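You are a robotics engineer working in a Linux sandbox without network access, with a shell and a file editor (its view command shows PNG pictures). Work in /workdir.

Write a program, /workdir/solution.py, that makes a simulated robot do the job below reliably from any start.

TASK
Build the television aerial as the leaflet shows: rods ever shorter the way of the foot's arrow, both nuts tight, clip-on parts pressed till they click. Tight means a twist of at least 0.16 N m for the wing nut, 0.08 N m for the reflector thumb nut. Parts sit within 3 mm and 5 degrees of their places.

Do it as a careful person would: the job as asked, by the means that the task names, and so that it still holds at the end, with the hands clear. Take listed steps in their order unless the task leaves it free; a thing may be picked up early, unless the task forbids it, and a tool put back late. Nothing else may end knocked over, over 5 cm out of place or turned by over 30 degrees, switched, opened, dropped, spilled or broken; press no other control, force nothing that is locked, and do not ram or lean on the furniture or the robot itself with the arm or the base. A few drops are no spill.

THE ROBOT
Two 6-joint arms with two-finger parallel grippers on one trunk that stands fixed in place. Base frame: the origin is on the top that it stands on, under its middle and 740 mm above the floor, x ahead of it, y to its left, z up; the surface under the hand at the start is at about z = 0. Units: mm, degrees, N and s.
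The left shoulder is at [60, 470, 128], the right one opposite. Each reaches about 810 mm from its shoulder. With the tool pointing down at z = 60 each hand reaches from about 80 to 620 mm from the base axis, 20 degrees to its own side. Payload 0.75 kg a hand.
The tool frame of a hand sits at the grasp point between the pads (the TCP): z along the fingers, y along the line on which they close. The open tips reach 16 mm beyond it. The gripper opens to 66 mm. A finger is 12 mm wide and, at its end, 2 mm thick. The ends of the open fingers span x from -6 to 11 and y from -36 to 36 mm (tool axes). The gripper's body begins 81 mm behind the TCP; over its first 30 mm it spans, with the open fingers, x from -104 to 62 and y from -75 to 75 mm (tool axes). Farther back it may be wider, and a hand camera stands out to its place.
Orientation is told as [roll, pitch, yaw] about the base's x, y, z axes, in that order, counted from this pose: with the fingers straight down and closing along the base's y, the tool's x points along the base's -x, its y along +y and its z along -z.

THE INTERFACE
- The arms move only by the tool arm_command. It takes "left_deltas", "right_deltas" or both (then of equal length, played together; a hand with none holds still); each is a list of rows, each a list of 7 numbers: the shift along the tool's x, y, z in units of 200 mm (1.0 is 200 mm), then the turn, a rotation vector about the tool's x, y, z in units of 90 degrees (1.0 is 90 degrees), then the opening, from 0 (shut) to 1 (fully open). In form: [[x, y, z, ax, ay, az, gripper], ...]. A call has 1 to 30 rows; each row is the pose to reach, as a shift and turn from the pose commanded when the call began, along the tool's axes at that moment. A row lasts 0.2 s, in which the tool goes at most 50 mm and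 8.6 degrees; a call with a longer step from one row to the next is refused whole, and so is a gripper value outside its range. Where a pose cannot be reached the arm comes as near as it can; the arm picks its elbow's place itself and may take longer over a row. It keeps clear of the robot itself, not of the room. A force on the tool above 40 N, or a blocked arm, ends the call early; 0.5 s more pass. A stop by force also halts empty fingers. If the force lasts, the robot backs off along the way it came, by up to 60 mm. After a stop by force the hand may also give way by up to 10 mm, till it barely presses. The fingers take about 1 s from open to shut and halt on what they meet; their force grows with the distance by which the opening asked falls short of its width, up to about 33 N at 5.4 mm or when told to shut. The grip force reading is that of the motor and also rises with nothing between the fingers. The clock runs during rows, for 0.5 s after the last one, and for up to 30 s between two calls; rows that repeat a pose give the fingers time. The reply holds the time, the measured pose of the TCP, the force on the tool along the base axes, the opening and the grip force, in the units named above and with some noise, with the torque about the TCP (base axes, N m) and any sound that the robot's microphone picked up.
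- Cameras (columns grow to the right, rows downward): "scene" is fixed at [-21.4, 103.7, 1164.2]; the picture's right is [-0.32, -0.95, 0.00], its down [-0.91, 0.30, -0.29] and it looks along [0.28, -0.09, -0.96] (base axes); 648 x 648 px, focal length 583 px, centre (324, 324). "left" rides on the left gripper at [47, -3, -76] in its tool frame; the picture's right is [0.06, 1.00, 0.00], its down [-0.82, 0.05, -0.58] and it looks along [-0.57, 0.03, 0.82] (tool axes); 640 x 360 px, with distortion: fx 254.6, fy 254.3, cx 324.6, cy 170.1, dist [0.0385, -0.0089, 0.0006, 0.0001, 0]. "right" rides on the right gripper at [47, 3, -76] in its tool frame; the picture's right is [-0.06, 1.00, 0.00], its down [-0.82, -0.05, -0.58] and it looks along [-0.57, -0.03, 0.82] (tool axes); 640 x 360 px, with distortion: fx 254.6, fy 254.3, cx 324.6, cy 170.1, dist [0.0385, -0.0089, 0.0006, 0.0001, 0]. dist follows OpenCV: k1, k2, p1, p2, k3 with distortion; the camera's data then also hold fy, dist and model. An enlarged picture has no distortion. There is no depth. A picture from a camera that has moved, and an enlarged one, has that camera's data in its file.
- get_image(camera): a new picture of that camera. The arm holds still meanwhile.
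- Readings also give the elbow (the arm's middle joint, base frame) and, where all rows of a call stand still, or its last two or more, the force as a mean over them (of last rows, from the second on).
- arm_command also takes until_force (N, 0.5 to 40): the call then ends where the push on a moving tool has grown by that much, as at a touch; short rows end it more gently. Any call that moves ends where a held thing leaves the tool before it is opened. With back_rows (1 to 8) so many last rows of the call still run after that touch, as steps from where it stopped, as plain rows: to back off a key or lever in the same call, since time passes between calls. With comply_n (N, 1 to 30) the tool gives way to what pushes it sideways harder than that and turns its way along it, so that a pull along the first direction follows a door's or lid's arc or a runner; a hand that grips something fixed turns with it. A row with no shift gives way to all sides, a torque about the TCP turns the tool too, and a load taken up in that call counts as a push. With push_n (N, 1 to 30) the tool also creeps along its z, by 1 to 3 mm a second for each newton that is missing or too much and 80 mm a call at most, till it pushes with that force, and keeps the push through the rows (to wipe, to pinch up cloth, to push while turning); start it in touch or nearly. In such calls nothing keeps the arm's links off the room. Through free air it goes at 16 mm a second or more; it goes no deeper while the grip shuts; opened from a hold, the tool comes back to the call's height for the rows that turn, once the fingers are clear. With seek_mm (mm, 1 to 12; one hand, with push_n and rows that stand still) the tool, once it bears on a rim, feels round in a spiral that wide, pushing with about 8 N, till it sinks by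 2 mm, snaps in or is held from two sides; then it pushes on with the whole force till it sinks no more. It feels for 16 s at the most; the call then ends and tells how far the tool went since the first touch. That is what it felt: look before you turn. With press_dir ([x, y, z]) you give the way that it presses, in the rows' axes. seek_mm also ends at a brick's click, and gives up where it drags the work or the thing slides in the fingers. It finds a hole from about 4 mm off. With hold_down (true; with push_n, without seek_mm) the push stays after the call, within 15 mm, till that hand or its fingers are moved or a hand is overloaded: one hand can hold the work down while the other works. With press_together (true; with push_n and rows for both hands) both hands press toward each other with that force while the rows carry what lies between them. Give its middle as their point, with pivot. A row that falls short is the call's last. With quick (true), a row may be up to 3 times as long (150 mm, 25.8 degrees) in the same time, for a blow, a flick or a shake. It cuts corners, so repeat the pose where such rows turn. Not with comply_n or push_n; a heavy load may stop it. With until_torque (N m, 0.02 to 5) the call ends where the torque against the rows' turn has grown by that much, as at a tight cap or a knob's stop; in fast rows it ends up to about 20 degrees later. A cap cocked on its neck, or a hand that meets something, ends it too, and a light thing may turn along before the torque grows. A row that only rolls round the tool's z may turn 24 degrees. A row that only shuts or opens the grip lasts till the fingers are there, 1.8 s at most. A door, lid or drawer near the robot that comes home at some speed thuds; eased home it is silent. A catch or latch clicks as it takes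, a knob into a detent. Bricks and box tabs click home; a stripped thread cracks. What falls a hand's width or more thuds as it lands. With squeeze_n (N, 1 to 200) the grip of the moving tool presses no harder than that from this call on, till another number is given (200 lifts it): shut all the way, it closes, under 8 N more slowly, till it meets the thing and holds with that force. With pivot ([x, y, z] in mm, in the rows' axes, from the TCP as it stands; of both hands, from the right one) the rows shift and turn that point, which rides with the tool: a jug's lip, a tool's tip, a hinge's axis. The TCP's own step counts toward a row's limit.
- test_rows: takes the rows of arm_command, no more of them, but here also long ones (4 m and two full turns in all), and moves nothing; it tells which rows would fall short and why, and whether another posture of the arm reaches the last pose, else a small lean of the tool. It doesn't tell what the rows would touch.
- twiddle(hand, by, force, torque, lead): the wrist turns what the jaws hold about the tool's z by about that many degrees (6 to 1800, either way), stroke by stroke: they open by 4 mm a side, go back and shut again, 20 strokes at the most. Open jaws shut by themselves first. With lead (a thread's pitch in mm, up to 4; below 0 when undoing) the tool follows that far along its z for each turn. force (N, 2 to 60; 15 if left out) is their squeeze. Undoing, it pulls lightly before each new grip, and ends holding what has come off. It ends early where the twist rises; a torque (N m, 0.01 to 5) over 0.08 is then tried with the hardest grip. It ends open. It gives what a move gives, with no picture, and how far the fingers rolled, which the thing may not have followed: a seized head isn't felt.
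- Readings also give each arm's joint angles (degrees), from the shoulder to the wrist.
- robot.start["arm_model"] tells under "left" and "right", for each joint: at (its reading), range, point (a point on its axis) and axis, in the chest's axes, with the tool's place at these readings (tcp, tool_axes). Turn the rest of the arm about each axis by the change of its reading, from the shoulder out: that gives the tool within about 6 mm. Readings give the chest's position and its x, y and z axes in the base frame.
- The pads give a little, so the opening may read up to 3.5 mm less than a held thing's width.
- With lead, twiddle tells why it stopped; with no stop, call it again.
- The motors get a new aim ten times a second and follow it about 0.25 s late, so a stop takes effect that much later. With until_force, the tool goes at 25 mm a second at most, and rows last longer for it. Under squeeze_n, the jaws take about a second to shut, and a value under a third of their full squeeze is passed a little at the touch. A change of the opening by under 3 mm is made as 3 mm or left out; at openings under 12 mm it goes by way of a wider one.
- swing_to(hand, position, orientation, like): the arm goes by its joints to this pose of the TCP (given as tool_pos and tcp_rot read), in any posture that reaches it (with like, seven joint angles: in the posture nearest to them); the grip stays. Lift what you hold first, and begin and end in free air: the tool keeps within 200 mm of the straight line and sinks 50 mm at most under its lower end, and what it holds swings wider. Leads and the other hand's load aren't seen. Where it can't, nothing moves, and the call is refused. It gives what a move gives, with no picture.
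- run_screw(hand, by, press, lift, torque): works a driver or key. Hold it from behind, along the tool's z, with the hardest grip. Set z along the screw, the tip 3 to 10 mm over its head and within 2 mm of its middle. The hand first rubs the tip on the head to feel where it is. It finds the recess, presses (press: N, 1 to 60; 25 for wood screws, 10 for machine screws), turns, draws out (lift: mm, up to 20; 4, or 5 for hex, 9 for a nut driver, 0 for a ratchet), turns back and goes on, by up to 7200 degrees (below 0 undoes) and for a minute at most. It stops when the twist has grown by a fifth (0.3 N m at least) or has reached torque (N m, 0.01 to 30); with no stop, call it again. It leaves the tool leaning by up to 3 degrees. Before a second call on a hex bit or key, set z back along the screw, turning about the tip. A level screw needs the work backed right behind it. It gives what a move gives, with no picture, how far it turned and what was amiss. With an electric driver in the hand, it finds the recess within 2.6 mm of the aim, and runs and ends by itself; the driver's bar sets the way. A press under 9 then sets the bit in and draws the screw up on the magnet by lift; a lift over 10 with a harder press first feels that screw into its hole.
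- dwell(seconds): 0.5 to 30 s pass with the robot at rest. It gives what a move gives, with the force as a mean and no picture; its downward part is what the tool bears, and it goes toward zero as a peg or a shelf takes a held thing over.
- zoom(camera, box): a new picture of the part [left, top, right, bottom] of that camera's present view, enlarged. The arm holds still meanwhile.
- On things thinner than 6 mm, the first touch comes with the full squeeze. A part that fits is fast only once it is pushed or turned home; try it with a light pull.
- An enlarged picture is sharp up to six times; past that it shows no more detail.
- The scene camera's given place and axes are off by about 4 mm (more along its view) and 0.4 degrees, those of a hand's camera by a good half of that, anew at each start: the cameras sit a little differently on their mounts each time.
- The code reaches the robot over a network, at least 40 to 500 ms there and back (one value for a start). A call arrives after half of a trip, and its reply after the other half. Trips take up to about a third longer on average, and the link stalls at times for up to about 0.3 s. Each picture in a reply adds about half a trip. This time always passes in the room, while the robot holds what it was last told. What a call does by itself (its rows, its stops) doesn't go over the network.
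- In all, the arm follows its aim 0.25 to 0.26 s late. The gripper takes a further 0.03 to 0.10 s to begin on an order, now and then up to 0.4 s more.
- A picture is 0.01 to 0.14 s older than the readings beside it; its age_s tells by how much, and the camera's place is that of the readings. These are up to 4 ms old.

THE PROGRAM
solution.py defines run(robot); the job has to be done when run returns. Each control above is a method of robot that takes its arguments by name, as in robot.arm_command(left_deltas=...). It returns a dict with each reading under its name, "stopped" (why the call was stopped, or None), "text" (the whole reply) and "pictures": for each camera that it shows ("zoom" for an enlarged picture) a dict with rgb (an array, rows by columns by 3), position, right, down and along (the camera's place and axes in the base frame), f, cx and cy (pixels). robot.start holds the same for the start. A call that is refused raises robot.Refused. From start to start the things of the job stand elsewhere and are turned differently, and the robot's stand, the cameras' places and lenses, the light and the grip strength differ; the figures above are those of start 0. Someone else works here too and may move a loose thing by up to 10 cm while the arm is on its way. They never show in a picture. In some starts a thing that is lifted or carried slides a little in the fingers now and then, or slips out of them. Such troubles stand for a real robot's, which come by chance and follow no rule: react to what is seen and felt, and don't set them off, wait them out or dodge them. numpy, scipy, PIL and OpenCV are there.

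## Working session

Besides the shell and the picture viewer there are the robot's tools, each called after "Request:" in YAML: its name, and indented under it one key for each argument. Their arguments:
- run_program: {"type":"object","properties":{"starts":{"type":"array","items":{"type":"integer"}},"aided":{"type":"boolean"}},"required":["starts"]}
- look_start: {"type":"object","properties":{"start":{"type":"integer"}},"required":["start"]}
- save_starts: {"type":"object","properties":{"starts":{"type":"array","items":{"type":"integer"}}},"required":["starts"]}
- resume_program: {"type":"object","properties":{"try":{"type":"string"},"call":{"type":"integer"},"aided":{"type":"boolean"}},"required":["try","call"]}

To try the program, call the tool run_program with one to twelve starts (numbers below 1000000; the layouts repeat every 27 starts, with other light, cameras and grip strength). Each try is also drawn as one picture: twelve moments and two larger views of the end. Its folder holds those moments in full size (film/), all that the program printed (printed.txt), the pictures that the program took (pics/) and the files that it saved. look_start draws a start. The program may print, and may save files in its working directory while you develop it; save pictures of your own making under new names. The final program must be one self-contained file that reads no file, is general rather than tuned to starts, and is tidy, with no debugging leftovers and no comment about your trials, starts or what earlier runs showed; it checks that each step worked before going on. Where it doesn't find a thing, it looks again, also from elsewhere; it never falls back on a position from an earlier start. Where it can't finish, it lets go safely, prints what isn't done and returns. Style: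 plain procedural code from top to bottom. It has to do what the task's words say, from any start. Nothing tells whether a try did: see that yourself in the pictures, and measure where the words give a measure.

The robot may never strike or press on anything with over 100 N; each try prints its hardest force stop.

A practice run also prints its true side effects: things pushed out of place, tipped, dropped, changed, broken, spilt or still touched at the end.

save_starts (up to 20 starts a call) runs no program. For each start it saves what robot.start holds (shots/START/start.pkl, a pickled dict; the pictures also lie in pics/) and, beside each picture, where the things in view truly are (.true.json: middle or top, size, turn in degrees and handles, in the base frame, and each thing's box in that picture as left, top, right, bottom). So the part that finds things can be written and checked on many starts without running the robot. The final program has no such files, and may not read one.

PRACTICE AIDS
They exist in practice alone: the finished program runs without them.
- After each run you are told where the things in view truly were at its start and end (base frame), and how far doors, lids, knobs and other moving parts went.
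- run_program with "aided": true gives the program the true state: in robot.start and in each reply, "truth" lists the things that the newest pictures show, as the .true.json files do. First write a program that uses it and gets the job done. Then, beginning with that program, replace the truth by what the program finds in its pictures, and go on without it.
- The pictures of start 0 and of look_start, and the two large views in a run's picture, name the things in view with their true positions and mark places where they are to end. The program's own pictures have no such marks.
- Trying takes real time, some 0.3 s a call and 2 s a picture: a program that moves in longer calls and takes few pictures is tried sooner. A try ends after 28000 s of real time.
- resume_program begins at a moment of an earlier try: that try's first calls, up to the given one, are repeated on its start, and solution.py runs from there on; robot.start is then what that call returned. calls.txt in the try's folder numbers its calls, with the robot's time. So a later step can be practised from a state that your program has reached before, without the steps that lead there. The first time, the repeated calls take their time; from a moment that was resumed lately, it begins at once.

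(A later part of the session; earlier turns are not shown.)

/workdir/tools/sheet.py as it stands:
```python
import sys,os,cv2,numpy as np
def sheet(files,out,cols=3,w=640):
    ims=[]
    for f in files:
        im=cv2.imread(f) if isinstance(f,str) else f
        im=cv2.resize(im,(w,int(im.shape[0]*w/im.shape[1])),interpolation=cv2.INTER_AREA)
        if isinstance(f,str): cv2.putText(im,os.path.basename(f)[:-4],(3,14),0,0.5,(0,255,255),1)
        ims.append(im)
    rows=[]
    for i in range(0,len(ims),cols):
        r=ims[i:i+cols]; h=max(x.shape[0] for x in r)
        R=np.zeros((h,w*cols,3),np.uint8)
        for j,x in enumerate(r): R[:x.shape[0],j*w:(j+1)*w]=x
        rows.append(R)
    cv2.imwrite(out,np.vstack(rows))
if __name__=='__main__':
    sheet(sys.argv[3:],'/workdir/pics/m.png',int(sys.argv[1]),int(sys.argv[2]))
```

```bash
cd /workdir && cat src/80_plan.py src/85_measure.py
```

```text
# ---------------------------------------------------------------- planning how a part is taken, turned and brought

STAND_OFF = 45.0                   # how far back along its fingers a hand begins and ends a grasp
SHORT_STAND_OFF = 22.0             # that far will do up on the aerial, where the arms are nearly stretched
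LEANS = np.arange(0, 360, 10)
ALL_ROUND = [rot(EZ, angle) @ EX for angle in range(0, 180, 30)]
# A pinch: the point between the pads, the way they close, the width there, how far the tips reach past the point,
# and the most that the hand may lean when the part is fitted in this hold.
PINCHES = {"mast": [((0, 0, 60), EX, 20, 6, 60), ((0, 0, 45), EX, 20, 6, 60), ((0, 0, 60), EY, 20, 6, -1),
                    ((0, 0, 97), EY, 22, 4, 30)],
           "boom": [((0, 0, -4.5), EY, 15, 3.5, 30)] + [((x, 0, -7.5), EZ, 15, 4, 95) for x in (-75, 64)],
           "clamp": [((0, 0, -2), EY, 22, 3.5, 30), ((0, 0, -1), EX, 30, 3, -1)],
           "wing nut": [((0, 0, 5.5), EY, 13.8, 3.5, 0)] + [((0, 0, 12.5), rot(EZ, roll) @ EX, 35.5, bite, -1)
                                                            for roll in (-16, -8, 0, 8, 16) for bite in (3.3, 4.4, 5.5)],
           "reflector": [((-34, 0, 78), EX, 12, 8, 20), ((-34, 0, 63), EY, 14.6, 4, 60), ((-10, 0, -3), EY, 22, 4, 40)],
           "thumb nut": [((0, 0, 9.5), axis, 16.1, 3, 30) for axis in ALL_ROUND],
           "dipole": [((0, 0, 17), EX, 38, 6, 30), ((0, 0, 19.5), EY, 44, 3, -1)],
           "balun": [((0, 0, 22), axis, 9.4, 4, 30) for axis in ALL_ROUND],
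           "lid": [((0, 0, -1), EX, 43.1, 3, 30), ((0, 0, -1), EY, 49.1, 3, 30)],
           "cap": [((0, 0, 9.5), axis, 16, 4, 30) for axis in ALL_ROUND],
           **{colour: [((0, 0, 6.5), EX, 14, 4.5, 20)] + [((x, 0, -5), EY, 21.9, 2.5, -1) for x in (-4, 4)] for colour in RODS}}
# The ways in which a part may be put down, and by how many degrees it may be off them when it is let go.
RESTS = {"mast": ([ON_SIDE, ON_SIDE.T], 0), "boom": ([UPRIGHT], 0), "clamp": ([UPRIGHT, ON_SIDE, ON_SIDE.T, ON_END], 10),
         "wing nut": ([UPRIGHT] + [ON_SIDE @ rot(EZ, roll) for roll in (-12, 12)], 20),
         "reflector": ([UPRIGHT], 0), "thumb nut": ([UPRIGHT, ON_SIDE], 10),
         "dipole": ([UPRIGHT], 0), "balun": ([UPRIGHT], 20), "lid": ([UPRIGHT, ON_SIDE], 0), "cap": ([UPRIGHT, ON_SIDE], 20),
         **{colour: ([UPRIGHT, ON_END, ON_END.T], 10) for colour in RODS}}
HOLDS = {}   # name -> all the ways to hold that part


def holds_of(name):
    """Every pinch at every lean and either way round, for each hand; "T" is the tool's pose in the part's frame."""
    if name not in HOLDS:
        part, holds = [body_at(np.eye(4), SHAPES[name])], []
        for (point, axis, width, bite, most), sign, lean in itertools.product(PINCHES[name], (1, -1), LEANS):
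            along = rot(axis, lean) @ (EY if axis[2] else -EZ)
            T = frame(point, sign * axis, along) @ pose(bite * EZ - PAD)
            clear = all(clearance(finger_bodies(T @ pose(-back * EZ), width + 5), part, 1) >= 1 for back in (0, 8, 20))
            tips = np.array([T @ (x, s * (width / 2 + 3), PAD[2] + 0.3, 1) for x in (-2, 9.3) for s in (1, -1)])
            holds.append({"T": T, "tips": tips, "width": width, "bite": bite,
                          "clear": clear and clearance([body_at(T, PALM)], part, 4) >= 4,
                          "fits": -along[2] >= np.cos(np.radians(max(most, 0) + 1)) and most >= 0})
        HOLDS[name] = [dict(hold, hand=hand) for hand in HANDS for hold in holds]
    return HOLDS[name]


def reach_costs(name, poses, ways_out):
    """For each pose of the part and each hold, how awkward that is; infinite out of reach or too near the bench.
    A way out tells how far the hand has to be able to go up, and back along its fingers."""
    holds = holds_of(name)
    costs = np.full((len(poses), len(holds)), np.inf)
    for hand in HANDS:
        index = np.array([i for i, hold in enumerate(holds) if hold["clear"] and hold["hand"] == hand])
        tools = poses[:, None] @ np.array([holds[i]["T"] for i in index])
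        rows, columns = np.nonzero(tools[..., 2, 2] < 0.1)
        tools = tools[rows, columns]
        room = np.min([joint_room(joints_for(hand, pose(rise * EZ) @ tools @ pose(-back * EZ)))
                       for rise, back in [(0, 0), *ways_out]], 0)
        palm = (tools[:, 2, :3] @ PALM["corners"].T).min(1) + tools[:, 2, 3]
        tips = (np.array([holds[i]["tips"] for i in index])[columns] @ poses[rows, :3].transpose(0, 2, 1)).reshape(-1, 3)
        tip = (tips[:, 2] - support_height(tips)).reshape(len(rows), -1).min(1) if len(rows) else 0
        cost = (1.2 * np.arccos(np.minimum(-tools[:, 2, 2], 1)) + 0.15 * np.maximum(12 - room, 0)
                + 0.1 * np.maximum(25 - palm, 0) + 1.5 * np.abs(tools[:, 2, 1]))
        good = (room > 0.5) & (palm > 9) & (tip > 0.6)
        costs[rows[good], index[columns[good]]] = cost[good]
    return costs


def finger_room(name, T, hold, obstacles, stand_off):
    """How far each finger can stand off the part at T while the hand comes and goes; None if it cannot."""
    tool, part = T @ hold["T"], [body_at(T, SHAPES[name])]
    for room in (6, 4, 2.5):
        width = hold["width"] + 2 * room
        if (hand_fits(hold["hand"], tool, hold["width"], obstacles, 0.6, 5)
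                and all(hand_fits(hold["hand"], tool @ pose(-back * EZ), width, obstacles, 0.6 + back / 10, 5)
                        for back in (0, 8, 16, stand_off))
                and clearance(finger_bodies(tool, width), part, 1) >= 1):
            return room if guard_allows(hold["hand"], tool, stand_off) else None
    return None


def lifts_free(name, T, obstacles):
    """Whether the part at T can go straight up."""
    above = [body for body in obstacles if body is not WORLD["board"] and body is not WORLD["tray"]]
    return all(clearance([body_at(shifted(T, rise * EZ), SHAPES[name])], above, 0) >= 0 for rise in (4, 8, 12, 17, 23, 30, 40))


def free_spots(name):
    """Spots of the bench with much room round them: two for both hands and two on each side."""
    grid = np.array([(x, y, 0.0) for x in range(110, 481, 15) for y in range(-510, 511, 15)])
    ring = 22 * np.array([rot(EZ, angle) @ EX for angle in range(0, 360, 45)])
    heights = support_height((grid[:, None] + ring).reshape(-1, 3)).reshape(len(grid), -1)
    grid[:, 2] = heights[:, 0]
    points = np.vstack([apply(b["T"], b["shape"]["probes"]) for b in standing(name) + robot_stands()])
    points = points[(points[:, 2] > 10) & (points[:, 2] < 250)]
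    room = np.minimum(cKDTree(points[:, :2]).query(grid[:, :2])[0], 130) * (np.ptp(heights, axis=1) < 1)
    reach = np.array([np.linalg.norm((grid - SHOULDER[hand])[:, :2], axis=1) for hand in HANDS])
    spots = []
    for worth in (room - np.maximum(reach.max(0) - 490, 0), *(room - 0.4 * np.abs(r - 380) for r in reach)):
        for _ in range(2):
            spots.append(grid[np.argmax(worth)])
            worth[np.linalg.norm(grid - spots[-1], axis=1) < 70] = -np.inf
    return spots


def bench_poses(name, rests):
    """Poses in which the part can be put down on free spots."""
    shape, poses = SHAPES[name], []
    for spot, rest, yaw in itertools.product(free_spots(name), rests, range(0, 360, 30)):
        R = rot(EZ, yaw) @ rest
        T = pose(spot - R @ (shape["centre"] * [1, 1, 1] if name != "reflector" else [-15, 0, 0]), R)
        T[2, 3] += spot[2] - lowest(body_at(T, shape))
        poses.append(T)
    return poses


def lies_free(name, T, obstacles):
    """Whether the part can be put down at T, clear of all else and on one level."""
    points = apply(T, SHAPES[name]["probes"])
    low = points[points[:, 2] < points[:, 2].min() + 12]
    return (np.ptp(support_height(low)) < 1 and lifts_free(name, T, obstacles)
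            and clearance([body_at(shifted(T, 12 * EZ), SHAPES[name])], obstacles, 10) >= 10)


def best_legs(costs, first_goal, slack):
    """The cheapest way from pose 0 to a goal, as legs (from pose, hold, to pose, hold that the hand stands as there)."""
    to_go = np.where(np.arange(len(costs)) >= first_goal, 0.0, np.inf)
    holds, rounds = np.arange(costs.shape[1]), []
    for _ in range(4):
        options = costs + to_go[:, None]
        options[0] = np.inf
        ends, value, stands = options.argmin(0), options.min(0), holds.copy()
        on_bench = options[:first_goal].argmin(0), options[:first_goal].min(0)
        for steps in range(-slack // 10, slack // 10 + 1):
            other = holds - holds % len(LEANS) + (holds + steps) % len(LEANS)
            better = on_bench[1][other] + 0.25 * steps ** 2 < value
            ends[better], stands[better] = on_bench[0][other][better], other[better]
            value[better] = on_bench[1][other][better] + 0.25 * steps ** 2
        totals = costs[:first_goal] + value
        to_go = np.r_[totals.min(1) + 3, to_go[first_goal:]]
        rounds.append((totals.argmin(1), ends, stands))
    legs, at = [], 0
    while np.isfinite(to_go[0]) and at < first_goal:
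        best, ends, stands = rounds.pop()
        legs.append((at, best[at], ends[best[at]], stands[best[at]]))
        at = legs[-1][2]
    return legs


def plan(name, goals, fitting, obstacles, shunned=()):
    """The first leg of the best way to bring the part to one of the goals, by way of the bench if need be; or None."""
    holds, (rests, slack) = holds_of(name), RESTS[name]
    for between_poses in ([], None):
        poses = np.array([WORLD[name]["T"], *(bench_poses(name, rests) if between_poses is None else []), *goals])
        costs, first_goal, rooms = reach_costs(name, poses, [(10, STAND_OFF)]), len(poses) - len(goals), {}
        costs[0, list(shunned)] += 2
        if fitting:
            at_place = reach_costs(name, poses[first_goal:], [(STEPS[name][3] + 14, 0), (0, SHORT_STAND_OFF)])
            costs[first_goal:] = np.where([hold["fits"] for hold in holds], 2 * at_place, np.inf)
        while legs := best_legs(costs, first_goal, slack):
            stops = [stop for leg in legs for stop in (leg[:2], leg[2:]) if stop not in rooms]
            if not stops:
                at, hold, to, stands = legs[0]
                return {"name": name, "index": hold, "hold": holds[hold], "room": rooms[at, hold], "last": len(legs) == 1,
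                        "to": poses[to], "stands": holds[stands], "room there": rooms[to, stands], "legs": len(legs)}
            for at, hold in dict.fromkeys(stops):
                fitted = fitting and at >= first_goal
                if at > 0 and not fitted and not lies_free(name, poses[at], obstacles):
                    costs[at] = np.inf
                    break
                rooms[at, hold] = finger_room(name, poses[at], holds[hold], obstacles, SHORT_STAND_OFF if fitted else STAND_OFF)
                costs[at, hold] += {6: 0, 4: 0.3, 2.5: 1, None: np.inf}[rooms[at, hold]]
    return None


def place_of(name, turn=0):
    parent, place = STEPS[name][:2]
    return WORLD[parent]["T"] @ pose(place, rot(EZ, turn))


def places_of(name):
    return [place_of(name, turn) for turn in range(0, 360, STEPS[name][2])]


# ---------------------------------------------------------------- measuring from close by

FITTED = ["foot"]   # what has been built so far; each of its parts knows its "seat" on the one under it


def shows(view, body):
    local = apply(inv(view["camera"]["T"]), middle(body))
    off = np.abs(project(view, local) - view["size"] / 2) - view["size"] / 2
    return local[2] < body["shape"]["radius"] or off.max() * local[2] < 1.3 * body["shape"]["radius"] * view["f"]


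def observe(views, loose=None, search=0.0):
    """Corrects the hands' poses, their grips and the aerial's pose by the views, and that of one loose part."""
    cameras = {view["camera"]["hand"]: view["camera"] for view in views}
    bodies = [body for body in WORLD.values() if any(shows(view, body) for view in views)]
    held, nodes, ties, before = [arm["held"] for arm in ARM.values()], [], [], []
    for hand, camera in cameras.items():
        arm = ARM[hand]
        nodes.append(camera)
        ties.append(tie(None, camera, 1.5, 0.4, modelled_pose(hand, arm["q"], arm["model"]) @ arm["mount"]))
        if arm["held"]:
            pads = {"T": camera["T"] @ inv(arm["mount"]) @ pose(PAD)}
            nodes += [pads, WORLD[arm["held"]]]
            ties += [tie(camera, pads, (2, 0.5, 2), (2, 6, 2)), tie(pads, nodes[-1], 0.01, 0.01)]
    for name, body in WORLD.items():
        if name == loose:
            ties.append(tie(WORLD[STEPS[name][0]], body, 3, (4, 4, 15), body["seat"]) if name in FITTED else resting_tie(name))
        elif name == "foot":
            ties.append(tie(None, body, (1.5, 1.5, 0.02), (0.02, 0.02, 1)))
        elif name in FITTED:
            ties.append(tie(WORLD[STEPS[name][0]], body, 0.3, 1.0 if name == "mast" else 0.6, body["seat"]))
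        elif name not in held and any(body is b for b in bodies):
            ties.append(tie(None, body, 0.8, min(2, 50 / body["shape"]["radius"])))
            before.append((body, body["T"]))
        else:
            continue
        nodes.append(body)
    fit(views, bodies, nodes, ties, WORLD.values(), search, rounds=(12, 7, 4, 3), most=500)
    for body, T in before:
        body["T"] = T
    for hand, camera in cameras.items():
        arm = ARM[hand]
        tool = camera["T"] @ inv(arm["mount"])
        arm["trim"] = tool @ inv(modelled_pose(hand, arm["q"], arm["model"]))
        if arm["held"]:
            arm["grip"] = inv(tool) @ WORLD[arm["held"]]["T"]
        update_pose(hand)


def resting_tie(name):
    """A part that lies nearly flat on one level lies quite flat there."""
    body = WORLD[name]
    T, upward = body["T"], np.argmax(np.abs(body["T"][2, :3]))
    axis, points = T[:3, upward] * np.sign(T[2, upward]), apply(T, body["shape"]["probes"])
    ground = support_height(points[points[:, 2] < points[:, 2].min() + 9])
    if name == "mast" or axis[2] < np.cos(np.radians(8 if body["shape"]["radius"] < 60 else 2)) or np.ptp(ground) > 1:
        return rest_tie(body)
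    flat = pose(middle(body), rot(np.cross(axis, EZ), np.degrees(np.arccos(min(axis[2], 1))))) @ pose(-middle(body)) @ T
    rise = ground[0] - lowest(body_at(flat, body["shape"]))
    up = np.arange(3) == upward
    return tie(None, body, np.where(up, 0.4, 6), np.where(up, 10, 0.5), shifted(flat, rise * EZ)) if abs(rise) < 3 else rest_tie(body)


def part_views(camera, body):
    """Enlarged views that cover the part, and last a wide one."""
    shape = body["shape"]
    length = shape["high"] - shape["low"]
    count = int(length.max() / 110) + 1
    steps = (np.arange(count) - (count - 1) / 2)[:, None] * np.eye(3)[np.argmax(length)] * length.max() / count
    size = np.linalg.norm(length) + 25 if count == 1 else 130
    aims = [aim for aim in apply(body["T"], shape["centre"] + steps) if unit(apply(inv(camera["T"]), aim))[2] > 0.62]
    return [hand_view(camera, aim, size) for aim in aims] + [hand_view(camera, middle(body), max(260, 2.3 * shape["radius"]))]


def like_before(name, T, before):
    """Of the poses in which the part looks as at T, the nearest to the one before; a round one has its x axis level."""
    turn = 180 if name == "wing nut" else STEPS[name][2] if name in STEPS else 360
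    if name in ROUND:
        x = np.cross(T[:3, 2], EZ) if abs(T[2, 2]) < 0.9 else before[:3, 0]
        T = frame(T[:3, 3], np.cross(T[:3, 2], x), T[:3, 2])
    return min((T @ pose(R=rot(EZ, angle)) for angle in range(0, 360, max(turn, 180))), key=lambda twin: gap(twin, before)[1])


def inspect(name):
    """Looks from close by at where a loose part is thought to lie. Tells whether it is there."""
    body, known = WORLD[name], standing(name)
    aim, far, before = middle(body), 170 + 0.45 * body["shape"]["radius"], body["T"]
    points = apply(before, body["shape"]["probes"][::1 + len(body["shape"]["probes"]) // 50])
    for hand in sorted(HANDS, key=lambda hand: np.linalg.norm(aim - SHOULDER[hand])):
        if ARM[hand]["held"] or not go_and_look(hand, aim, (far, far + 50), (65, 50), points):
            continue
        views = part_views(hand_camera(hand), body)
        whole = views[0] if len(views) == 2 else views[-1]
        observe(views, name, search=4)
        if name == "boom":
            body["T"] = best_twin(views[:-1], body, known)
            observe(views, name)
        if body["shape"]["radius"] < 60 or body["matched"] < 0.8:
            found = recognise([whole], name, [(whole, apply(before, LOOKS[name][1]))], known, also=[before, body["T"]])
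            if found["score"] < 0.9 and body["matched"] < 0.8:
                del WORLD[name]
                look_for([dict(views[-1], area=(aim - 170, aim + 170))], [name])
                return False
            if found["score"] >= 0.9:
                body["T"] = found["T"]
                observe(views, name)
        body["T"] = like_before(name, body["T"], before)
        return True
    raise Trouble(f"no camera gets a look at the {name}")


def search(name):
    """Looks for a part all over the bench: with the fixed camera, and then with the hands'."""
    for hand in HANDS:
        rest(hand)
    look_for([dict(scene_view(), area=(BENCH.min(0), BENCH.max(0)))], [name])
    aims = [np.array([x, y, 10.0]) for x in (60, 230, 400) for y in range(-680, 600, 170)]
    while aims and name not in WORLD:
        aim = aims.pop(0)
        hand = "left" if aim[1] > 0 else "right"
        if go_and_look(hand, aim, (250, 320), (75, 55)):
            look_for([dict(hand_view(hand_camera(hand), aim, 260), area=(aim - 200, aim + 200))], [name])


def locate(name):
    """Makes sure of how a loose part lies now."""
    for _ in range(8):
        if name not in WORLD:
            search(name)
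        if name not in WORLD:
            break
        place = middle(WORLD[name])
        if inspect(name):
            return
        REJECTED.append((name, place))
    raise Trouble(f"the {name} is not to be found")


def station(hand, aim, subjects, coming=()):
    """Takes the free hand to where its camera sees the subjects round the aim well, and from aside of the other one."""
    obstacles = [*WORLD.values(), *fixtures(), *arm_bodies(OTHER[hand]), *coming]
    screens = [*WORLD.values(), *arm_bodies(OTHER[hand])]
    other = unit((ARM[OTHER[hand]]["T"] @ ARM[OTHER[hand]]["mount"])[:3, 3] * [1, 1, 0] - aim * [1, 1, 0])
    groups = [apply(body["T"], body["shape"]["probes"]) for body in subjects]
    groups = [points[np.argsort(np.linalg.norm(points - aim, axis=1))[:90:2]] for points in groups]
    worth, ranked = {}, []
    for order, T in enumerate(viewpoints(hand, aim, (180, 230, 290), (15, 28, 42))):
        eye = (T @ ARM[hand]["mount"])[:3, 3]
        key = tuple(np.round(eye))
        if key not in worth:
            seen = min(in_sight(eye, points, screens).mean() for points in groups)
            aside = 1 - (unit((eye - aim) * [1, 1, 0]) @ other) ** 2
            worth[key] = (0.05 + seen) * (0.4 + aside) * (1.4 - unit(eye - aim)[2]) / (100 + np.linalg.norm(eye - aim))
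        ranked.append((worth[key] / (1 + order / 1000), T))
    set_fingers(hand, FULL_WIDTH)
    for _, T in sorted(ranked, key=lambda entry: -entry[0])[:150]:
        if hand_fits(hand, T, FULL_WIDTH, obstacles, 25, 25) and guard_allows(hand, T, 0) and try_travel(hand, T):
            return
    raise Trouble(f"the {hand} camera has no place to watch from")


def close_look(aim, loose=None, search=0.0):
    observe([hand_view(camera, aim, size) for camera in map(hand_camera, HANDS) for size in (60, 210)], loose, search)
```

```bash
cd /workdir && cat src/88_handle.py src/89_fasten.py exp/t12.py exp/harness.py exp/common.py
```

```text
# ---------------------------------------------------------------- taking, putting down and fitting

def pad_point(hand):
    return apply(ARM[hand]["T"], PAD)


def grips(hand):
    """Whether the fingers are as far apart as the part is wide."""
    return -4.5 < ARM[hand]["width"] - ARM[hand]["hold"]["width"] < 3


def check_grip(hand):
    if not grips(hand):
        raise Trouble(f"the {ARM[hand]['held']} is not in the fingers")


def pick_up(leg):
    name, hold = leg["name"], leg["hold"]
    hand, body = hold["hand"], WORLD[leg["name"]]
    arm, opening = ARM[hand], hold["width"] + 2 * leg["room"]
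    above = body["T"] @ hold["T"] @ pose(-STAND_OFF * EZ)
    set_fingers(hand, FULL_WIDTH if hand_fits(hand, above, FULL_WIDTH, standing() + fixtures(), 8) else opening)
    travel(hand, above)
    before = body["T"]
    observe(part_views(hand_camera(hand), body), name, search=4)
    if body["matched"] < 0.55 or gap(before, body["T"])[0] > 10:
        body["T"] = before
        raise Trouble(f"the {name} does not lie as it did")
    body["T"] = like_before(name, body["T"], before)
    set_fingers(hand, opening)
    arm.update(leg=dict(leg, lay=body["T"]), hold=hold, among=opening)
    tool = body["T"] @ hold["T"]
    settle(hand, tool @ pose(-16 * EZ), (2.0, 1.5, 4.0))
    if np.abs(settle(hand, tool, (1.5, 1.5, 1.1), free=False)).max() > 2.8:
        raise Trouble(f"the fingers do not get to the {name}")
    set_fingers(hand, 0)
    arm.update(held=name, grip=inv(hold["T"]))
    check_grip(hand)
    move(hand, shifted(tool, 40 * EZ), 4.0)
    check_grip(hand)
    camera = hand_camera(hand)
    observe([hand_view(camera, pad_point(hand), size) for size in (60, 220)], search=3)


def let_go(hand, opening):
    """Opens the fingers and draws the hand back along them."""
    arm = ARM[hand]
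    arm["held"] = None
    set_fingers(hand, opening)
    arm["among"] = None
    ends = [arm["T"] @ pose(-back * EZ) for back in np.arange(STAND_OFF, 0, -5)]
    move(hand, next((T for T in ends if joint_room(joints_for(hand, T)) > -2), arm["T"]), 5.0)


def put_down(leg):
    name, hand = leg["name"], leg["hold"]["hand"]
    arm, shape = ARM[hand], SHAPES[name]
    tool = leg["to"] @ leg["stands"]["T"]
    tool = shifted(tool, EZ * (lowest(body_at(leg["to"], shape)) - lowest(body_at(tool @ arm["grip"], shape))))
    travel(hand, shifted(tool, 35 * EZ))
    check_grip(hand)
    move(hand, shifted(tool, -1.5 * EZ), 2.5, free=False)
    let_go(hand, leg["hold"]["width"] + 2 * leg["room there"])
    WORLD[name]["T"] = leg["to"]


def fetch(name, shunned):
    """Takes the part, by way of the bench if need be, till it is held in a way in which it can be fitted."""
    for _ in range(5):
        locate(name)
        leg = plan(name, places_of(name), True, standing(name) + fixtures(), shunned)
        if leg is None:
            raise Trouble(f"there is no way to take the {name}")
        pick_up(leg)
        if leg["last"]:
            return leg
        put_down(leg)
    raise Trouble(f"the {name} does not come to lie as it should")


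def empty_hands():
    """After trouble: puts back what is still held, and takes the fingers out from among things."""
    for hand, arm in ARM.items():
        name = arm["held"]
        if name and grips(hand):
            move(hand, shifted(arm["T"], 35 * EZ), 4.0)
        if name and grips(hand):
            leg = arm["leg"]
            put_down({**leg, "to": leg["lay"], "stands": leg["hold"], "room there": leg["room"]})
        elif name or arm["among"]:
            let_go(hand, max(arm["among"], arm["width"] + 4))
            if name:
                WORLD[name]["T"] = laid_down(WORLD[name]["T"], SHAPES[name], middle(WORLD[name]) + EZ)


def over_place(hand, turn, height):
    """The tool's pose that has the held part so high over its place."""
    arm = ARM[hand]
    return place_of(arm["held"], turn) @ pose(height * EZ) @ inv(arm["grip"])


def offset(name, turn):
    """Where the part is, as seen from its place."""
    return inv(place_of(name, turn)) @ WORLD[name]["T"]


def beside_place(hand, turn):
    """A pose of the tool a little over and beside the place, from which its camera sees where the part is to go."""
    arm, name = ARM[hand], ARM[hand]["held"]
    parent, _, _, entry = STEPS[name]
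    aim, points = apply(place_of(name), entry * EZ), apply(WORLD[parent]["T"], SHAPES[parent]["probes"])
    points = points[np.argsort(np.linalg.norm(points - aim, axis=1))[:120:2]]
    over, obstacles, options = over_place(hand, turn, entry + 14), standing() + fixtures(), []
    for mm, angle in [(0, 0), *itertools.product((14, 26), range(0, 360, 45))]:
        T = shifted(over, mm * rot(EZ, angle) @ EX)
        load = [body_at(T @ arm["grip"], SHAPES[name])]
        if hand_fits(hand, T, arm["width"], obstacles, 7, 9) and clearance(load, obstacles, 7) >= 7:
            options.append((seen_share(hand, T, arm["width"], points, load + [WORLD[n] for n in FITTED]) - mm / 250, T))
    return max(options, key=lambda option: option[0], default=(0, over))[1]


def take_aim(hand, turn):
    """Measures with both cameras how the held part stands to its place, and brings it over that."""
    name = ARM[hand]["held"]
    entry = STEPS[name][3]
    for _ in range(3):
        before = ARM[hand]["grip"]
        close_look((apply(place_of(name), entry * EZ) + apply(WORLD[name]["T"], (entry - 14) * EZ)) / 2, search=5)
        if WORLD[name]["matched"] > 0.6 and max(gap(before, ARM[hand]["grip"])) < 2.5:
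            break
    else:
        raise Trouble(f"the {name} is not to be made out in the fingers")
    settle(hand, over_place(hand, turn, entry + 9), (1.5, 1.5, 4))
    check_grip(hand)


def bring_to_place(leg):
    name, hand = leg["name"], leg["hold"]["hand"]
    parent, _, _, entry = STEPS[name]
    turn = round(np.degrees(rotvec(inv(place_of(name)) @ leg["to"])[2]) / 30) * 30
    travel(hand, beside_place(hand, turn))
    check_grip(hand)
    seated = over_place(hand, turn, 0)
    coming = finger_bodies(seated, FULL_WIDTH) + [body_at(seated, PALM), body_at(place_of(name, turn), SHAPES[name])]
    station(OTHER[hand], apply(place_of(name), entry * EZ), [WORLD[name], WORLD[parent]], coming)
    return turn


def lower_into_place(hand, turn, enough):
    """Lowers the part gently till it is no more than so high over its place, lifting it a little where it catches."""
    name, caught, aside = ARM[hand]["held"], 0, np.zeros(3)
    height = entry = STEPS[name][3]
    take_aim(hand, turn)
    while caught < 16:
        move(hand, shifted(over_place(hand, turn, max(height - 7, enough - 6)), aside), 1.5, free=False)
        check_grip(hand)
        reached = offset(name, turn)[2, 3]
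        if reached < enough:
            return
        if reached > height - 2.5:
            caught += 1
            aside = 0.1 * caught * rot(EZ, 137.5 * caught) @ EX
            if caught % 3 == 0 and reached > entry - 4:
                move(hand, over_place(hand, turn, entry + 14), 4.0)
                move(hand, beside_place(hand, turn), 4.0)
                take_aim(hand, turn)
            else:
                move(hand, shifted(over_place(hand, turn, reached + 4), aside), 3.0)
                if caught % 3 == 0:
                    close_look(apply(place_of(name), entry * EZ), search=3)
        height = min(reached, height)
    raise Trouble(f"the {name} does not go into its place")


# ---------------------------------------------------------------- pressing home and screwing down

CLICKING = ("mast", "dipole", "balun", "lid", "cap", *RODS)
# For each nut: a stroke in degrees, the opening on the way back, how high the fingertips stay over its seat,
# the squeeze, and the twist in N m that is felt when it is well over tight.
NUTS = {"wing nut": (180, 46, 3.0, 200, 0.36), "thumb nut": (80, 23, 6.5, 12, 0.19)}


def bearing(hand, newtons):
    """What to add to the joints' command so that the fingertips bear straight down with that force."""
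    poses = pose_for(hand, ARM[hand]["q"] + np.vstack([np.zeros(6), np.eye(6)]))
    heights = poses[:, 2] @ np.r_[PAD, 1]
    return newtons * (heights[0] - heights[1:]) * np.degrees(np.degrees(0.001)) / STIFFNESS


def clicked():
    return "snap" in RIG["heard"] or "click" in RIG["heard"]


def press(hand, most):
    """Bears down ever harder, till there is a click or the force is reached, and eases off again."""
    arm = ARM[hand]
    touching = command_for(hand, arm["q"], np.tanh(30 * bearing(hand, 1)))
    for newtons in range(6, most + 1, 4):
        if not clicked():
            play(hand, [touching + bearing(hand, newtons + rise) for rise in (-2, 0, 0)])
    arm["goal"] = arm["q"]
    play(hand, list(np.linspace(arm["sent"], command_for(hand, arm["q"]), 4)[1:]))


def swivelled(hand, q, degrees, point):
    """The posture with the hand rolled clockwise, in which the wrist keeps a point of the tool where it is at q."""
    rolled = q + np.eye(6)[5] * SIDE[hand] * degrees
    at = pose_for(hand, np.vstack([q, rolled, rolled + np.eye(6)[3:5]]))[:, :3] @ np.r_[point, 1]
    rolled[3:5] += np.linalg.lstsq((at[2:] - at[1]).T, at[0] - at[1])[0]
    return rolled


def swivel(hand, degrees, point):
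    """Rolls the hand about a point between its pads; shoulder and elbow stay as they are."""
    arm = ARM[hand]
    postures = [swivelled(hand, arm["goal"], angle, point) for angle in np.linspace(0, degrees, int(abs(degrees) / 16) + 2)[1:]]
    ahead, arm["goal"] = arm["sent"] - arm["goal"], postures[-1]
    play(hand, [q + ahead for q in postures], quick=True)


def turning_holds(name):
    """Hands and poses of the tool over the nut's place from which a whole stroke is free, the best first."""
    stroke, opening, height = NUTS[name][:3]
    place, obstacles = place_of(name), standing(name) + fixtures()
    wings = np.degrees(rotvec(inv(place) @ WORLD[name]["T"])[2])
    yaws = range(0, 360, 15) if name in ROUND else wings + np.array([0, 180, -12, 12, 168, 192])
    leans = [(0, 0), *itertools.product(range(4, 25 if name in ROUND else 9, 4), range(0, 360, 30))]
    holds = np.array([pose(height * EZ, rot(rot(EZ, azimuth) @ EX, lean) @ rot(EZ, yaw) @ FINGERS_DOWN) @ pose(-PAD)
                      for lean, azimuth in leans for yaw in yaws])
    rolls = pose(PAD) @ joint_turn(2, np.linspace(0, stroke, 7)) @ pose(-PAD)
    strokes = holds[:, None] @ rolls
    slant = np.degrees(np.arccos(-holds[:, 2, 2])) + 100 * np.abs(strokes[:, :, 2, 1]).max(1)
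    options = []
    for hand in HANDS:
        qs = joints_for(hand, place @ strokes)
        room = np.minimum(joint_room(qs).min(1), joint_room(joints_for(hand, place @ holds @ pose(-SHORT_STAND_OFF * EZ))))
        for i in np.flatnonzero((room > 0.5) & (np.abs(qs[:, -1, 5] - qs[:, 0, 5]) < stroke + 30)):
            options.append((slant[i] + np.maximum(12 - room[i], 0) + np.linalg.norm(pad_point(hand) - place[:3, 3]) / 15, hand, i))
    for _, hand, i in sorted(options):
        if all(hand_fits(hand, place @ T, opening, obstacles, 1.0, 3) for T in strokes[i, [0, 6, 3, 1, 5, 2, 4]]):
            yield hand, holds[i]


def reach_nut(name):
    """Brings a hand's open fingers round the nut, while the other hand watches."""
    for hand, hold in turning_holds(name):
        set_fingers(hand, NUTS[name][1])
        if try_travel(hand, place_of(name) @ hold @ pose(-SHORT_STAND_OFF * EZ)):
            aim, tool = middle(WORLD[name]), place_of(name) @ hold
            ARM[hand]["among"] = NUTS[name][1]
            station(OTHER[hand], aim, [WORLD[name], WORLD["boom"]], finger_bodies(tool, FULL_WIDTH) + [body_at(tool, TURNING_PALM)])
            close_look(aim, search=4)
            settle(hand, place_of(name) @ hold, (2, 2, 1.5))
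            return hand
    raise Trouble(f"no hand can turn the {name}")


def screw_down(name):
    """Turns a nut that has caught its thread, stroke by stroke, till it feels tight in two grips running."""
    stroke, opening, _, squeeze, tight = NUTS[name]
    hand, point, angle, firm = reach_nut(name), PAD - 4 * EZ, 0, 0
    arm = ARM[hand]
    for _ in range(4000 // (stroke // 4 if stroke > 90 else stroke // 2)):
        if arm["opening"] > 0:
            settle(hand, pose_for(hand, arm["goal"]), (2.5, 2.5, 1.7))
            set_fingers(hand, 0, squeeze_n=squeeze)
        step = min(12 if firm else 45, stroke - angle)
        swivel(hand, step, point)
        angle, firm = angle + step, (firm + 1) * (-arm["torque"] @ arm["T"][:3, 2] > tight)
        WORLD[name]["seat"] = WORLD[name]["seat"] @ pose(R=rot(EZ, -step))
        if firm or angle == stroke:
            set_fingers(hand, opening, squeeze_n=200)
        if firm == 2:
            break
        if angle == stroke:
            swivel(hand, -stroke, point)
            angle = 0
    let_go(hand, opening)
    if firm < 2:
        raise Trouble(f"the {name} does not get tight")


def seat_error(name):
    """Measures how a part that has been fitted stands to its place."""
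    body, parent = WORLD[name], WORLD[STEPS[name][0]]
    body["T"] = parent["T"] @ body["seat"]
    close_look(apply(place_of(name), STEPS[name][3] * EZ), name, search=3)
    body["seat"] = inv(parent["T"]) @ body["T"]
    return inv(place_of(name)) @ body["T"]


def fit_part(name, shunned):
    leg = fetch(name, shunned)
    hand, entry = leg["hold"]["hand"], STEPS[name][3]
    turn = bring_to_place(leg)
    RIG["heard"] = ""
    lower_into_place(hand, turn, entry - 1.1 if name in NUTS else 4.0)
    if name in CLICKING:
        press(hand, 34)
    height = offset(name, turn)[2, 3] if name in NUTS else 0
    let_go(hand, leg["hold"]["width"] + 2 * leg["room there"])
    FITTED.append(name)
    WORLD[name].update(seat=pose(STEPS[name][1] + height * EZ, rot(EZ, turn if name == "wing nut" else 0)), group="aerial")
    seat_error(name)
    if name in NUTS:
        screw_down(name)
        WORLD[name]["seat"][2, 3] = STEPS[name][1][2]
        seat_error(name)
LAST = "cap"
@guarded
def run(robot):
    if not begin(robot):
        survey(); checkpoint("survey")
    WORLD["foot"]["group"] = "aerial"
    for name in STEPS:
        if name in FITTED: continue
        for i in range(3):
            try:
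                fit_part(name, []); break
            except Trouble as e:
                log("TROUBLE", e); checkpoint("trouble")
                if "no way to" in str(e) or "no camera" in str(e) or i == 2 or name in FITTED: raise
                empty_hands()
        checkpoint(name)
        if name == os.environ.get("LAST", LAST): break


# ================= development harness (not part of the final program)
import pickle, time, traceback, os, json, sys, functools
np.set_printoptions(precision=2, suppress=True, linewidth=200)
DEV = {"n": 0, "pic": 0}
LOG = open("log.txt", "w", buffering=1)
def log(*a): print(f"[{DEV['n']}]", *a, file=LOG)
class Proxy:
    def __init__(s, robot): s.r = robot; s.start = robot.start; s.Refused = robot.Refused
    def __getattr__(s, name):
        def call(**k):
            DEV["n"] += 1
            r = getattr(s.r, name)(**k)
            if name not in ("zoom", "get_image"):
                extra = {a: b for a, b in r.items() if not a.startswith(("left_", "right_", "chest", "left joints", "right joints", "every")) and a not in ("text", "pictures", "clock", "truth") and b}
                if extra: log("   !", name, str(extra)[:90 if name == "test_rows" else 600])
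                DEV["text"] = r["text"]
            return r
        return call
def checkpoint(label):
    world = {k: {a: b for a, b in v.items() if a != "shape"} for k, v in WORLD.items()}
    pickle.dump(dict(n=DEV["n"], world=world, arm=ARM, scene=SCENE, light=LIGHT, rejected=REJECTED, fitted=FITTED), open(f"ck_{label}.pkl".replace(" ", "_"), "wb"))
    log("checkpoint", label)
def restore(path, robot):
    d = pickle.load(open(path, "rb")); RIG["robot"] = robot
    WORLD.clear(); WORLD.update({k: dict(v, shape=SHAPES[k]) for k, v in d["world"].items()})
    for h in HANDS: ARM[h].clear(); ARM[h].update({"among": None, "hold": None, **d["arm"][h]})
    SCENE.update(d["scene"]); LIGHT.update(d["light"]); REJECTED[:] = d["rejected"]; FITTED[:] = d["fitted"]; DEV["n"] = d["n"]
def drawn(view, bodies):
    im = (255 * (np.clip(view["image"][..., ::-1], 0, 255) / 255.) ** 0.7).astype(np.uint8).copy()
    for b in bodies:
        if shows(view, b):
            for u, v in np.round(outline(view, b, list(WORLD.values()), 1200)[1]).astype(int): im[v, u] = (255, 0, 255)
    return im
def brief(v):
    if isinstance(v, np.ndarray) and v.shape == (4, 4): return f"T{v[:3,3].round(1)}"
    if isinstance(v, dict): return f"leg({v['name']},{v['hold']['hand']},w{v['hold']['width']},room {v['room']},legs {v['legs']})" if "legs" in v else "{..}"
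    if isinstance(v, (list, tuple)) and len(v) and isinstance(v[0], (dict, np.ndarray)): return f"[{len(v)}]"
    return str(np.round(v, 2) if isinstance(v, (float, np.ndarray)) else v)
def traced(name):
    f = globals()[name]
    def g(*a, **k):
        log(">", name, *map(brief, a), *(f"{x}={brief(y)}" for x, y in k.items()))
        try: r = f(*a, **k)
        except Trouble as e: log("<", name, "TROUBLE", e); raise
        if r is not None: log("<", name, brief(r))
        return r
    globals()[name] = g
_observe = observe
def observe(views, loose=None, search=0.0):
    for b in WORLD.values(): b["seen"] = 0
    old = {k: b["T"] for k, b in WORLD.items()}; tools = {h: ARM[h]["T"] for h in HANDS}; grips = {h: ARM[h].get("grip") for h in HANDS}
    _observe(views, loose, search)
    hands = sorted({v["camera"]["hand"] for v in views})
    log("  observe", " ".join(f"{h} d{ARM[h]['T'][:3,3]-tools[h][:3,3]}/{gap(tools[h],ARM[h]['T'])[1]:.1f}" for h in hands),
        " ".join(f"{k}:{b['matched']:.2f}x{b['seen']}" for k, b in WORLD.items() if b["seen"]),
        f"moved {middle(WORLD[loose])-apply(old[loose],SHAPES[loose]['centre'])}/{gap(old[loose],WORLD[loose]['T'])[1]:.1f}" if loose else "")
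    for h in hands:
        if ARM[h]["held"]:
            n = ARM[h]["held"]; e = ARM[h]["grip"] @ ARM[h]["hold"]["T"]
            log("     grip", apply(e, PAD) - PAD, np.degrees(rotvec(e)), "width", ARM[h]["width"])
    ims = [cv2.resize(drawn(v, WORLD.values()), (640, 358)) for v in views][:4]
    ims += [ims[0] * 0] * (len(ims) % 2)
    cv2.imwrite(f"o{DEV['n']:04d}.jpg", np.vstack([np.hstack(ims[i:i + 2]) for i in range(0, len(ims), 2)]))
_settle = settle
def settle(hand, T, within, free=True):
    n = DEV["n"]; r = _settle(hand, T, within, free)
    if DEV["n"] > n: log("  settle", DEV["n"] - n, "calls, miss", r, f"{gap(T, ARM[hand]['T'])[1]:.1f} bias", ARM[hand]["bias"], "F", ARM[hand]["force"])
    return r
_recognise = recognise
def recognise(views, name, *a, **k):
    r = _recognise(views, name, *a, **k)
    if r and k.get("also"): log("  recognise", name, {x: round(float(r[x]), 2) for x in ("score", "edges", "colour", "shown", "seen")}, "off", np.round(gap(r["T"], k["also"][0]), 1))
    return r
_offset = offset
def offset(name, turn):
    r = _offset(name, turn); log("  offset", name, r[:3, 3], np.degrees(rotvec(r))); return r
_follow = follow
def follow(hand, postures, free=True):
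    a = ARM[hand]; q0, b0 = a["q"], a["bias"]; way = np.sign(np.round(leading(hand, postures)[-1] - command_for(hand, postures[-1]), 3))
    _follow(hand, postures, free)
    DEV.setdefault("moves", []).append(dict(hand=hand, q0=q0, goal=postures[-1], q=a["q"], way=way, bias=b0, free=free, n=len(postures), held=a["held"], known=a["known"], F=a["force"], call=DEV["n"]))
def begin(robot):
    robot = Proxy(robot)
    if os.path.exists("/workdir/resume.txt"):
        restore(open("/workdir/resume.txt").read().strip(), robot); return True
    connect(robot); return False
def finish():
    checkpoint("end")
    pickle.dump(DEV.get("moves"), open("moves.pkl", "wb"))
    log("cpu", round(time.process_time())); print("calls", DEV["n"], "cpu", round(time.process_time()))
for _n in "inspect search plan pick_up put_down station let_go lower_into_place empty_hands press screw_down fit_part".split(): traced(_n)
def state(hand):
    a = ARM[hand]; log("   lag", a["T"][:3, 3] - pose_for(hand, 2 * a["sent"] - command_for(hand, a["sent"]))[:3, 3], "F", a["force"], "M", a["torque"], "w", a["width"])

_seat_error = seat_error
def seat_error(name):
    r = _seat_error(name); log("  SEAT", name, r[:3, 3], np.degrees(rotvec(r)), f"{WORLD[name]['matched']:.2f}"); return r
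_play = play
def play(hand, commands, **options):
    _play(hand, commands, **options)
    who = sys._getframe(1).f_code.co_name; a = ARM[hand]
    if who == "press": log("    press F", a["force"], "z", pad_point(hand).round(1), "w", a["width"])
    if who == "swivel" and a["opening"] == 0: DEV.setdefault("tw", []).append(f"{-a['torque'] @ a['T'][:3, 2]:.2f}"); DEV["w"] = a["width"]
    if who == "swivel" and a["opening"] > 0 and len(DEV.get("tw", [])) > 17: log("    twist", *DEV.pop("tw"), "pad", pad_point(hand).round(1), DEV["w"])
_let_go = let_go
def let_go(hand, opening):
    if DEV.get("tw"): log("    twist", *DEV.pop("tw"), "pad", pad_point(hand).round(1))
    _let_go(hand, opening)
def hover(name):
    shunned = []
    for i in range(4):
        try:
            leg = fetch(name, shunned)
            turn = bring_to_place(leg); hand = leg["hold"]["hand"]; ARM[hand]["turn"] = turn
            checkpoint("over_" + name)
            return hand, turn
        except Trouble as e:
            log("TROUBLE", e)
            if "no way to" in str(e) or "no camera" in str(e) or i == 3: raise
            empty_hands()
def held():
    hand = [h for h in HANDS if ARM[h]["held"]][0]; return hand, ARM[hand]["turn"]
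def release(hand, name, turn):
    let_go(hand, ARM[hand]["hold"]["width"] + 10)
    WORLD[name].update(seat=pose(STEPS[name][1], rot(EZ, turn)), group="aerial"); FITTED.append(name)
    close_look(apply(place_of(name), STEPS[name][3] * EZ)); offset(name, turn)
    WORLD[name]["T"] = WORLD[name]["T"] @ pose(R=rot(EZ, -turn)); WORLD[name]["seat"] = pose(STEPS[name][1])
    checkpoint(name)
def snap(hand, aim, size=50, tag=""):
    v = hand_view(hand_camera(hand), aim, size); cv2.imwrite(f"s{DEV['n']:04d}{tag}.jpg", drawn(v, []))
def guarded(f):
    def run(robot):
        try: f(robot)
        except Exception: traceback.print_exc(limit=-2); traceback.print_exc(file=LOG)
        finish()
    return run
```

```bash
cd /workdir; ls shots | head -40; ls /tmp/*.pkl /tmp/*.py; cat tools/replay.py tools/dev.py tools/survey.py | head -120
```

```text
0
1
10
11
12
13
14
15
16
17
18
19
2
3
4
5
6
7
8
9
/tmp/a.py
/tmp/a6.py
/tmp/a6b.py
/tmp/a7.py
/tmp/a8.py
/tmp/b.py
/tmp/c.py
/tmp/d1.py
/tmp/e.py
/tmp/f.py
/tmp/g.py
/tmp/guard.pkl
/tmp/ims.pkl
/tmp/k.py
/tmp/l.py
/tmp/m.py
/tmp/p.py
/tmp/r.py
/tmp/survey.pkl
/tmp/survey.py
/tmp/t.py
/tmp/world11.pkl
/tmp/world14.pkl
/tmp/world16.pkl
/tmp/world2.pkl
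/tmp/world5.pkl
/tmp/world7.pkl
/tmp/world9.pkl
from dev import *
def load_ck(path):
    d = pickle.load(open(path, "rb"))
    WORLD.clear(); WORLD.update({k: dict(v, shape=SHAPES[k]) for k, v in d["world"].items()})
    for h in HANDS: ARM[h].clear(); ARM[h].update(d["arm"][h])
    SCENE.update(d["scene"]); LIGHT.update(d["light"]); REJECTED[:] = d["rejected"]; FITTED[:] = d["fitted"]
def load_pic(f):
    j=json.load(open(f[:-4]+'.json')); j['rgb']=cv2.imread(f)[...,::-1]; return j
COL={'mast':(0,255,255),'foot':(0,255,0),'boom':(255,0,255)}
def big(view,box,k,bodies=None,gamma=0.55):
    x0,y0,x1,y1=box
    im=(255*(np.clip(view['image'][y0:y1,x0:x1,::-1],0,255)/255.)**gamma).astype(np.uint8)
    im=cv2.resize(im,None,fx=k,fy=k,interpolation=cv2.INTER_CUBIC)
    for n,b in WORLD.items():
        if bodies is not None and n not in bodies or not shows(view,b): continue
        for u,v in outline(view,b,list(WORLD.values()),3000)[1]:
            cv2.circle(im,(int((u-x0+.5)*k),int((v-y0+.5)*k)),1,COL.get(n,(0,0,255)),-1)
    return im
import sys,os,json,pickle,glob,time
sys.path.insert(0,'/workdir/tools')
from sheet import sheet
DIMS=json.load(open('/workdir/dims.json')) if os.path.exists('/workdir/dims.json') else {}
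USED={}
def P(name,v):
    v=DIMS.get(name,v); USED[name]=v; return v
for _f in sorted(glob.glob('/workdir/src/*.py')): exec(compile(open(_f).read(),_f,'exec'))
np.set_printoptions(precision=2,suppress=True,linewidth=200)
def draw(view,bodies,others=(),gamma=0.7,most=1500):
    im=(255*(np.clip(view['image'][...,::-1],0,255)/255.)**gamma).astype(np.uint8).copy()
    for b in bodies:
        i,px,n,d=outline(view,b,list(bodies)+list(others),most)
        for u,v in np.round(px).astype(int): im[v,u]=(255,0,255)
    return im
from dev import *
import dev
NAMES={'aerial boom':'boom','boom clamp':'clamp','reflector grid':'reflector','balun board':'balun','aerial mast':'mast','wing nut':'wing nut','reflector thumb nut':'thumb nut','dipole loop':'dipole','grey dipole lid':'lid','red dust cap':'cap',**{c+' aerial rod':c for c in RODS}}
def truth(n):
    return {NAMES.get(t['name'],t['name']):t for c in('left','right','scene') for t in json.load(open(f'/workdir/shots/{n%27}/pics/000_{c}.true.json'))['things']}
class Fake:
    def __init__(s,n): s.start=pickle.load(open(f'/workdir/shots/{n}/start.pkl','rb'))
def unslim(s,hand=None):
    for h in HANDS: ARM[h].update(q=s['arms'][h]['q'],width=s['arms'][h]['width']); update_pose(h)
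    cam=SCENE if hand is None else hand_camera(hand)
    v=dict(camera=cam,f=s['f'],centre=s['centre'],image=np.float32(s['image']),size=np.array(s['image'].shape[1::-1]),faint=s['faint'])
    if hand is None: SCENE['T']=s['T'].copy(); v['blind']=arm_bodies('left')+arm_bodies('right')+robot_stands()
    else: v['blind']=blind_spots(cam)
    return v
def load(n):
    WORLD.clear(); LIGHT.clear(); connect(Fake(n)); SCENE['picture']=RIG['robot'].start['pictures']['scene']; return pickle.load(open(sorted(glob.glob(f'/workdir/runs/*_start{n}/survey.pkl'))[-1],'rb'))
def report(name,b,t):
    if t is None: return f'{name:10s} no truth'
    R=b['T'][:3,:3]; tilt=np.degrees(np.arccos(np.clip(R[2,2],-1,1))); yaw=np.degrees(np.arctan2(R[1,0],R[0,0]))
    return f"{name:10s} d={middle(b)-t['centre']} tilt {tilt:.0f}/{t['tilt']} yaw {yaw:.0f}/{t['yaw']:.0f}"
def board_y(n):
    t=truth(n); return round((t['dipole']['centre'][1]-350)/100)*100+30
def gauge(n): return pose((340,board_y(n),0),rot(EZ,-90))@inv(WORLD['board']['T'])
def wrong(n,name,b,tol=4):
    t=truth(n).get(name)
    if t is None: return False
    T=gauge(n)@b['T']; tilt=np.degrees(np.arccos(np.clip(T[2,2],-1,1))); yaw=np.degrees(np.arctan2(T[1,0],T[0,0]))
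    return np.linalg.norm(apply(T,b['shape']['centre'])-t['centre'])>tol or abs(tilt-t['tilt'])>12 or name in('boom','reflector') and abs((yaw-t['yaw']+180)%360-180)>10
def tell(n,name,b): return report(name,dict(b,T=gauge(n)@b['T']),truth(n).get(name))+' | s%.2f e%.2f c%.2f sh%.2f'%tuple(b.get(k,0) for k in('score','edges','colour','shown'))
```

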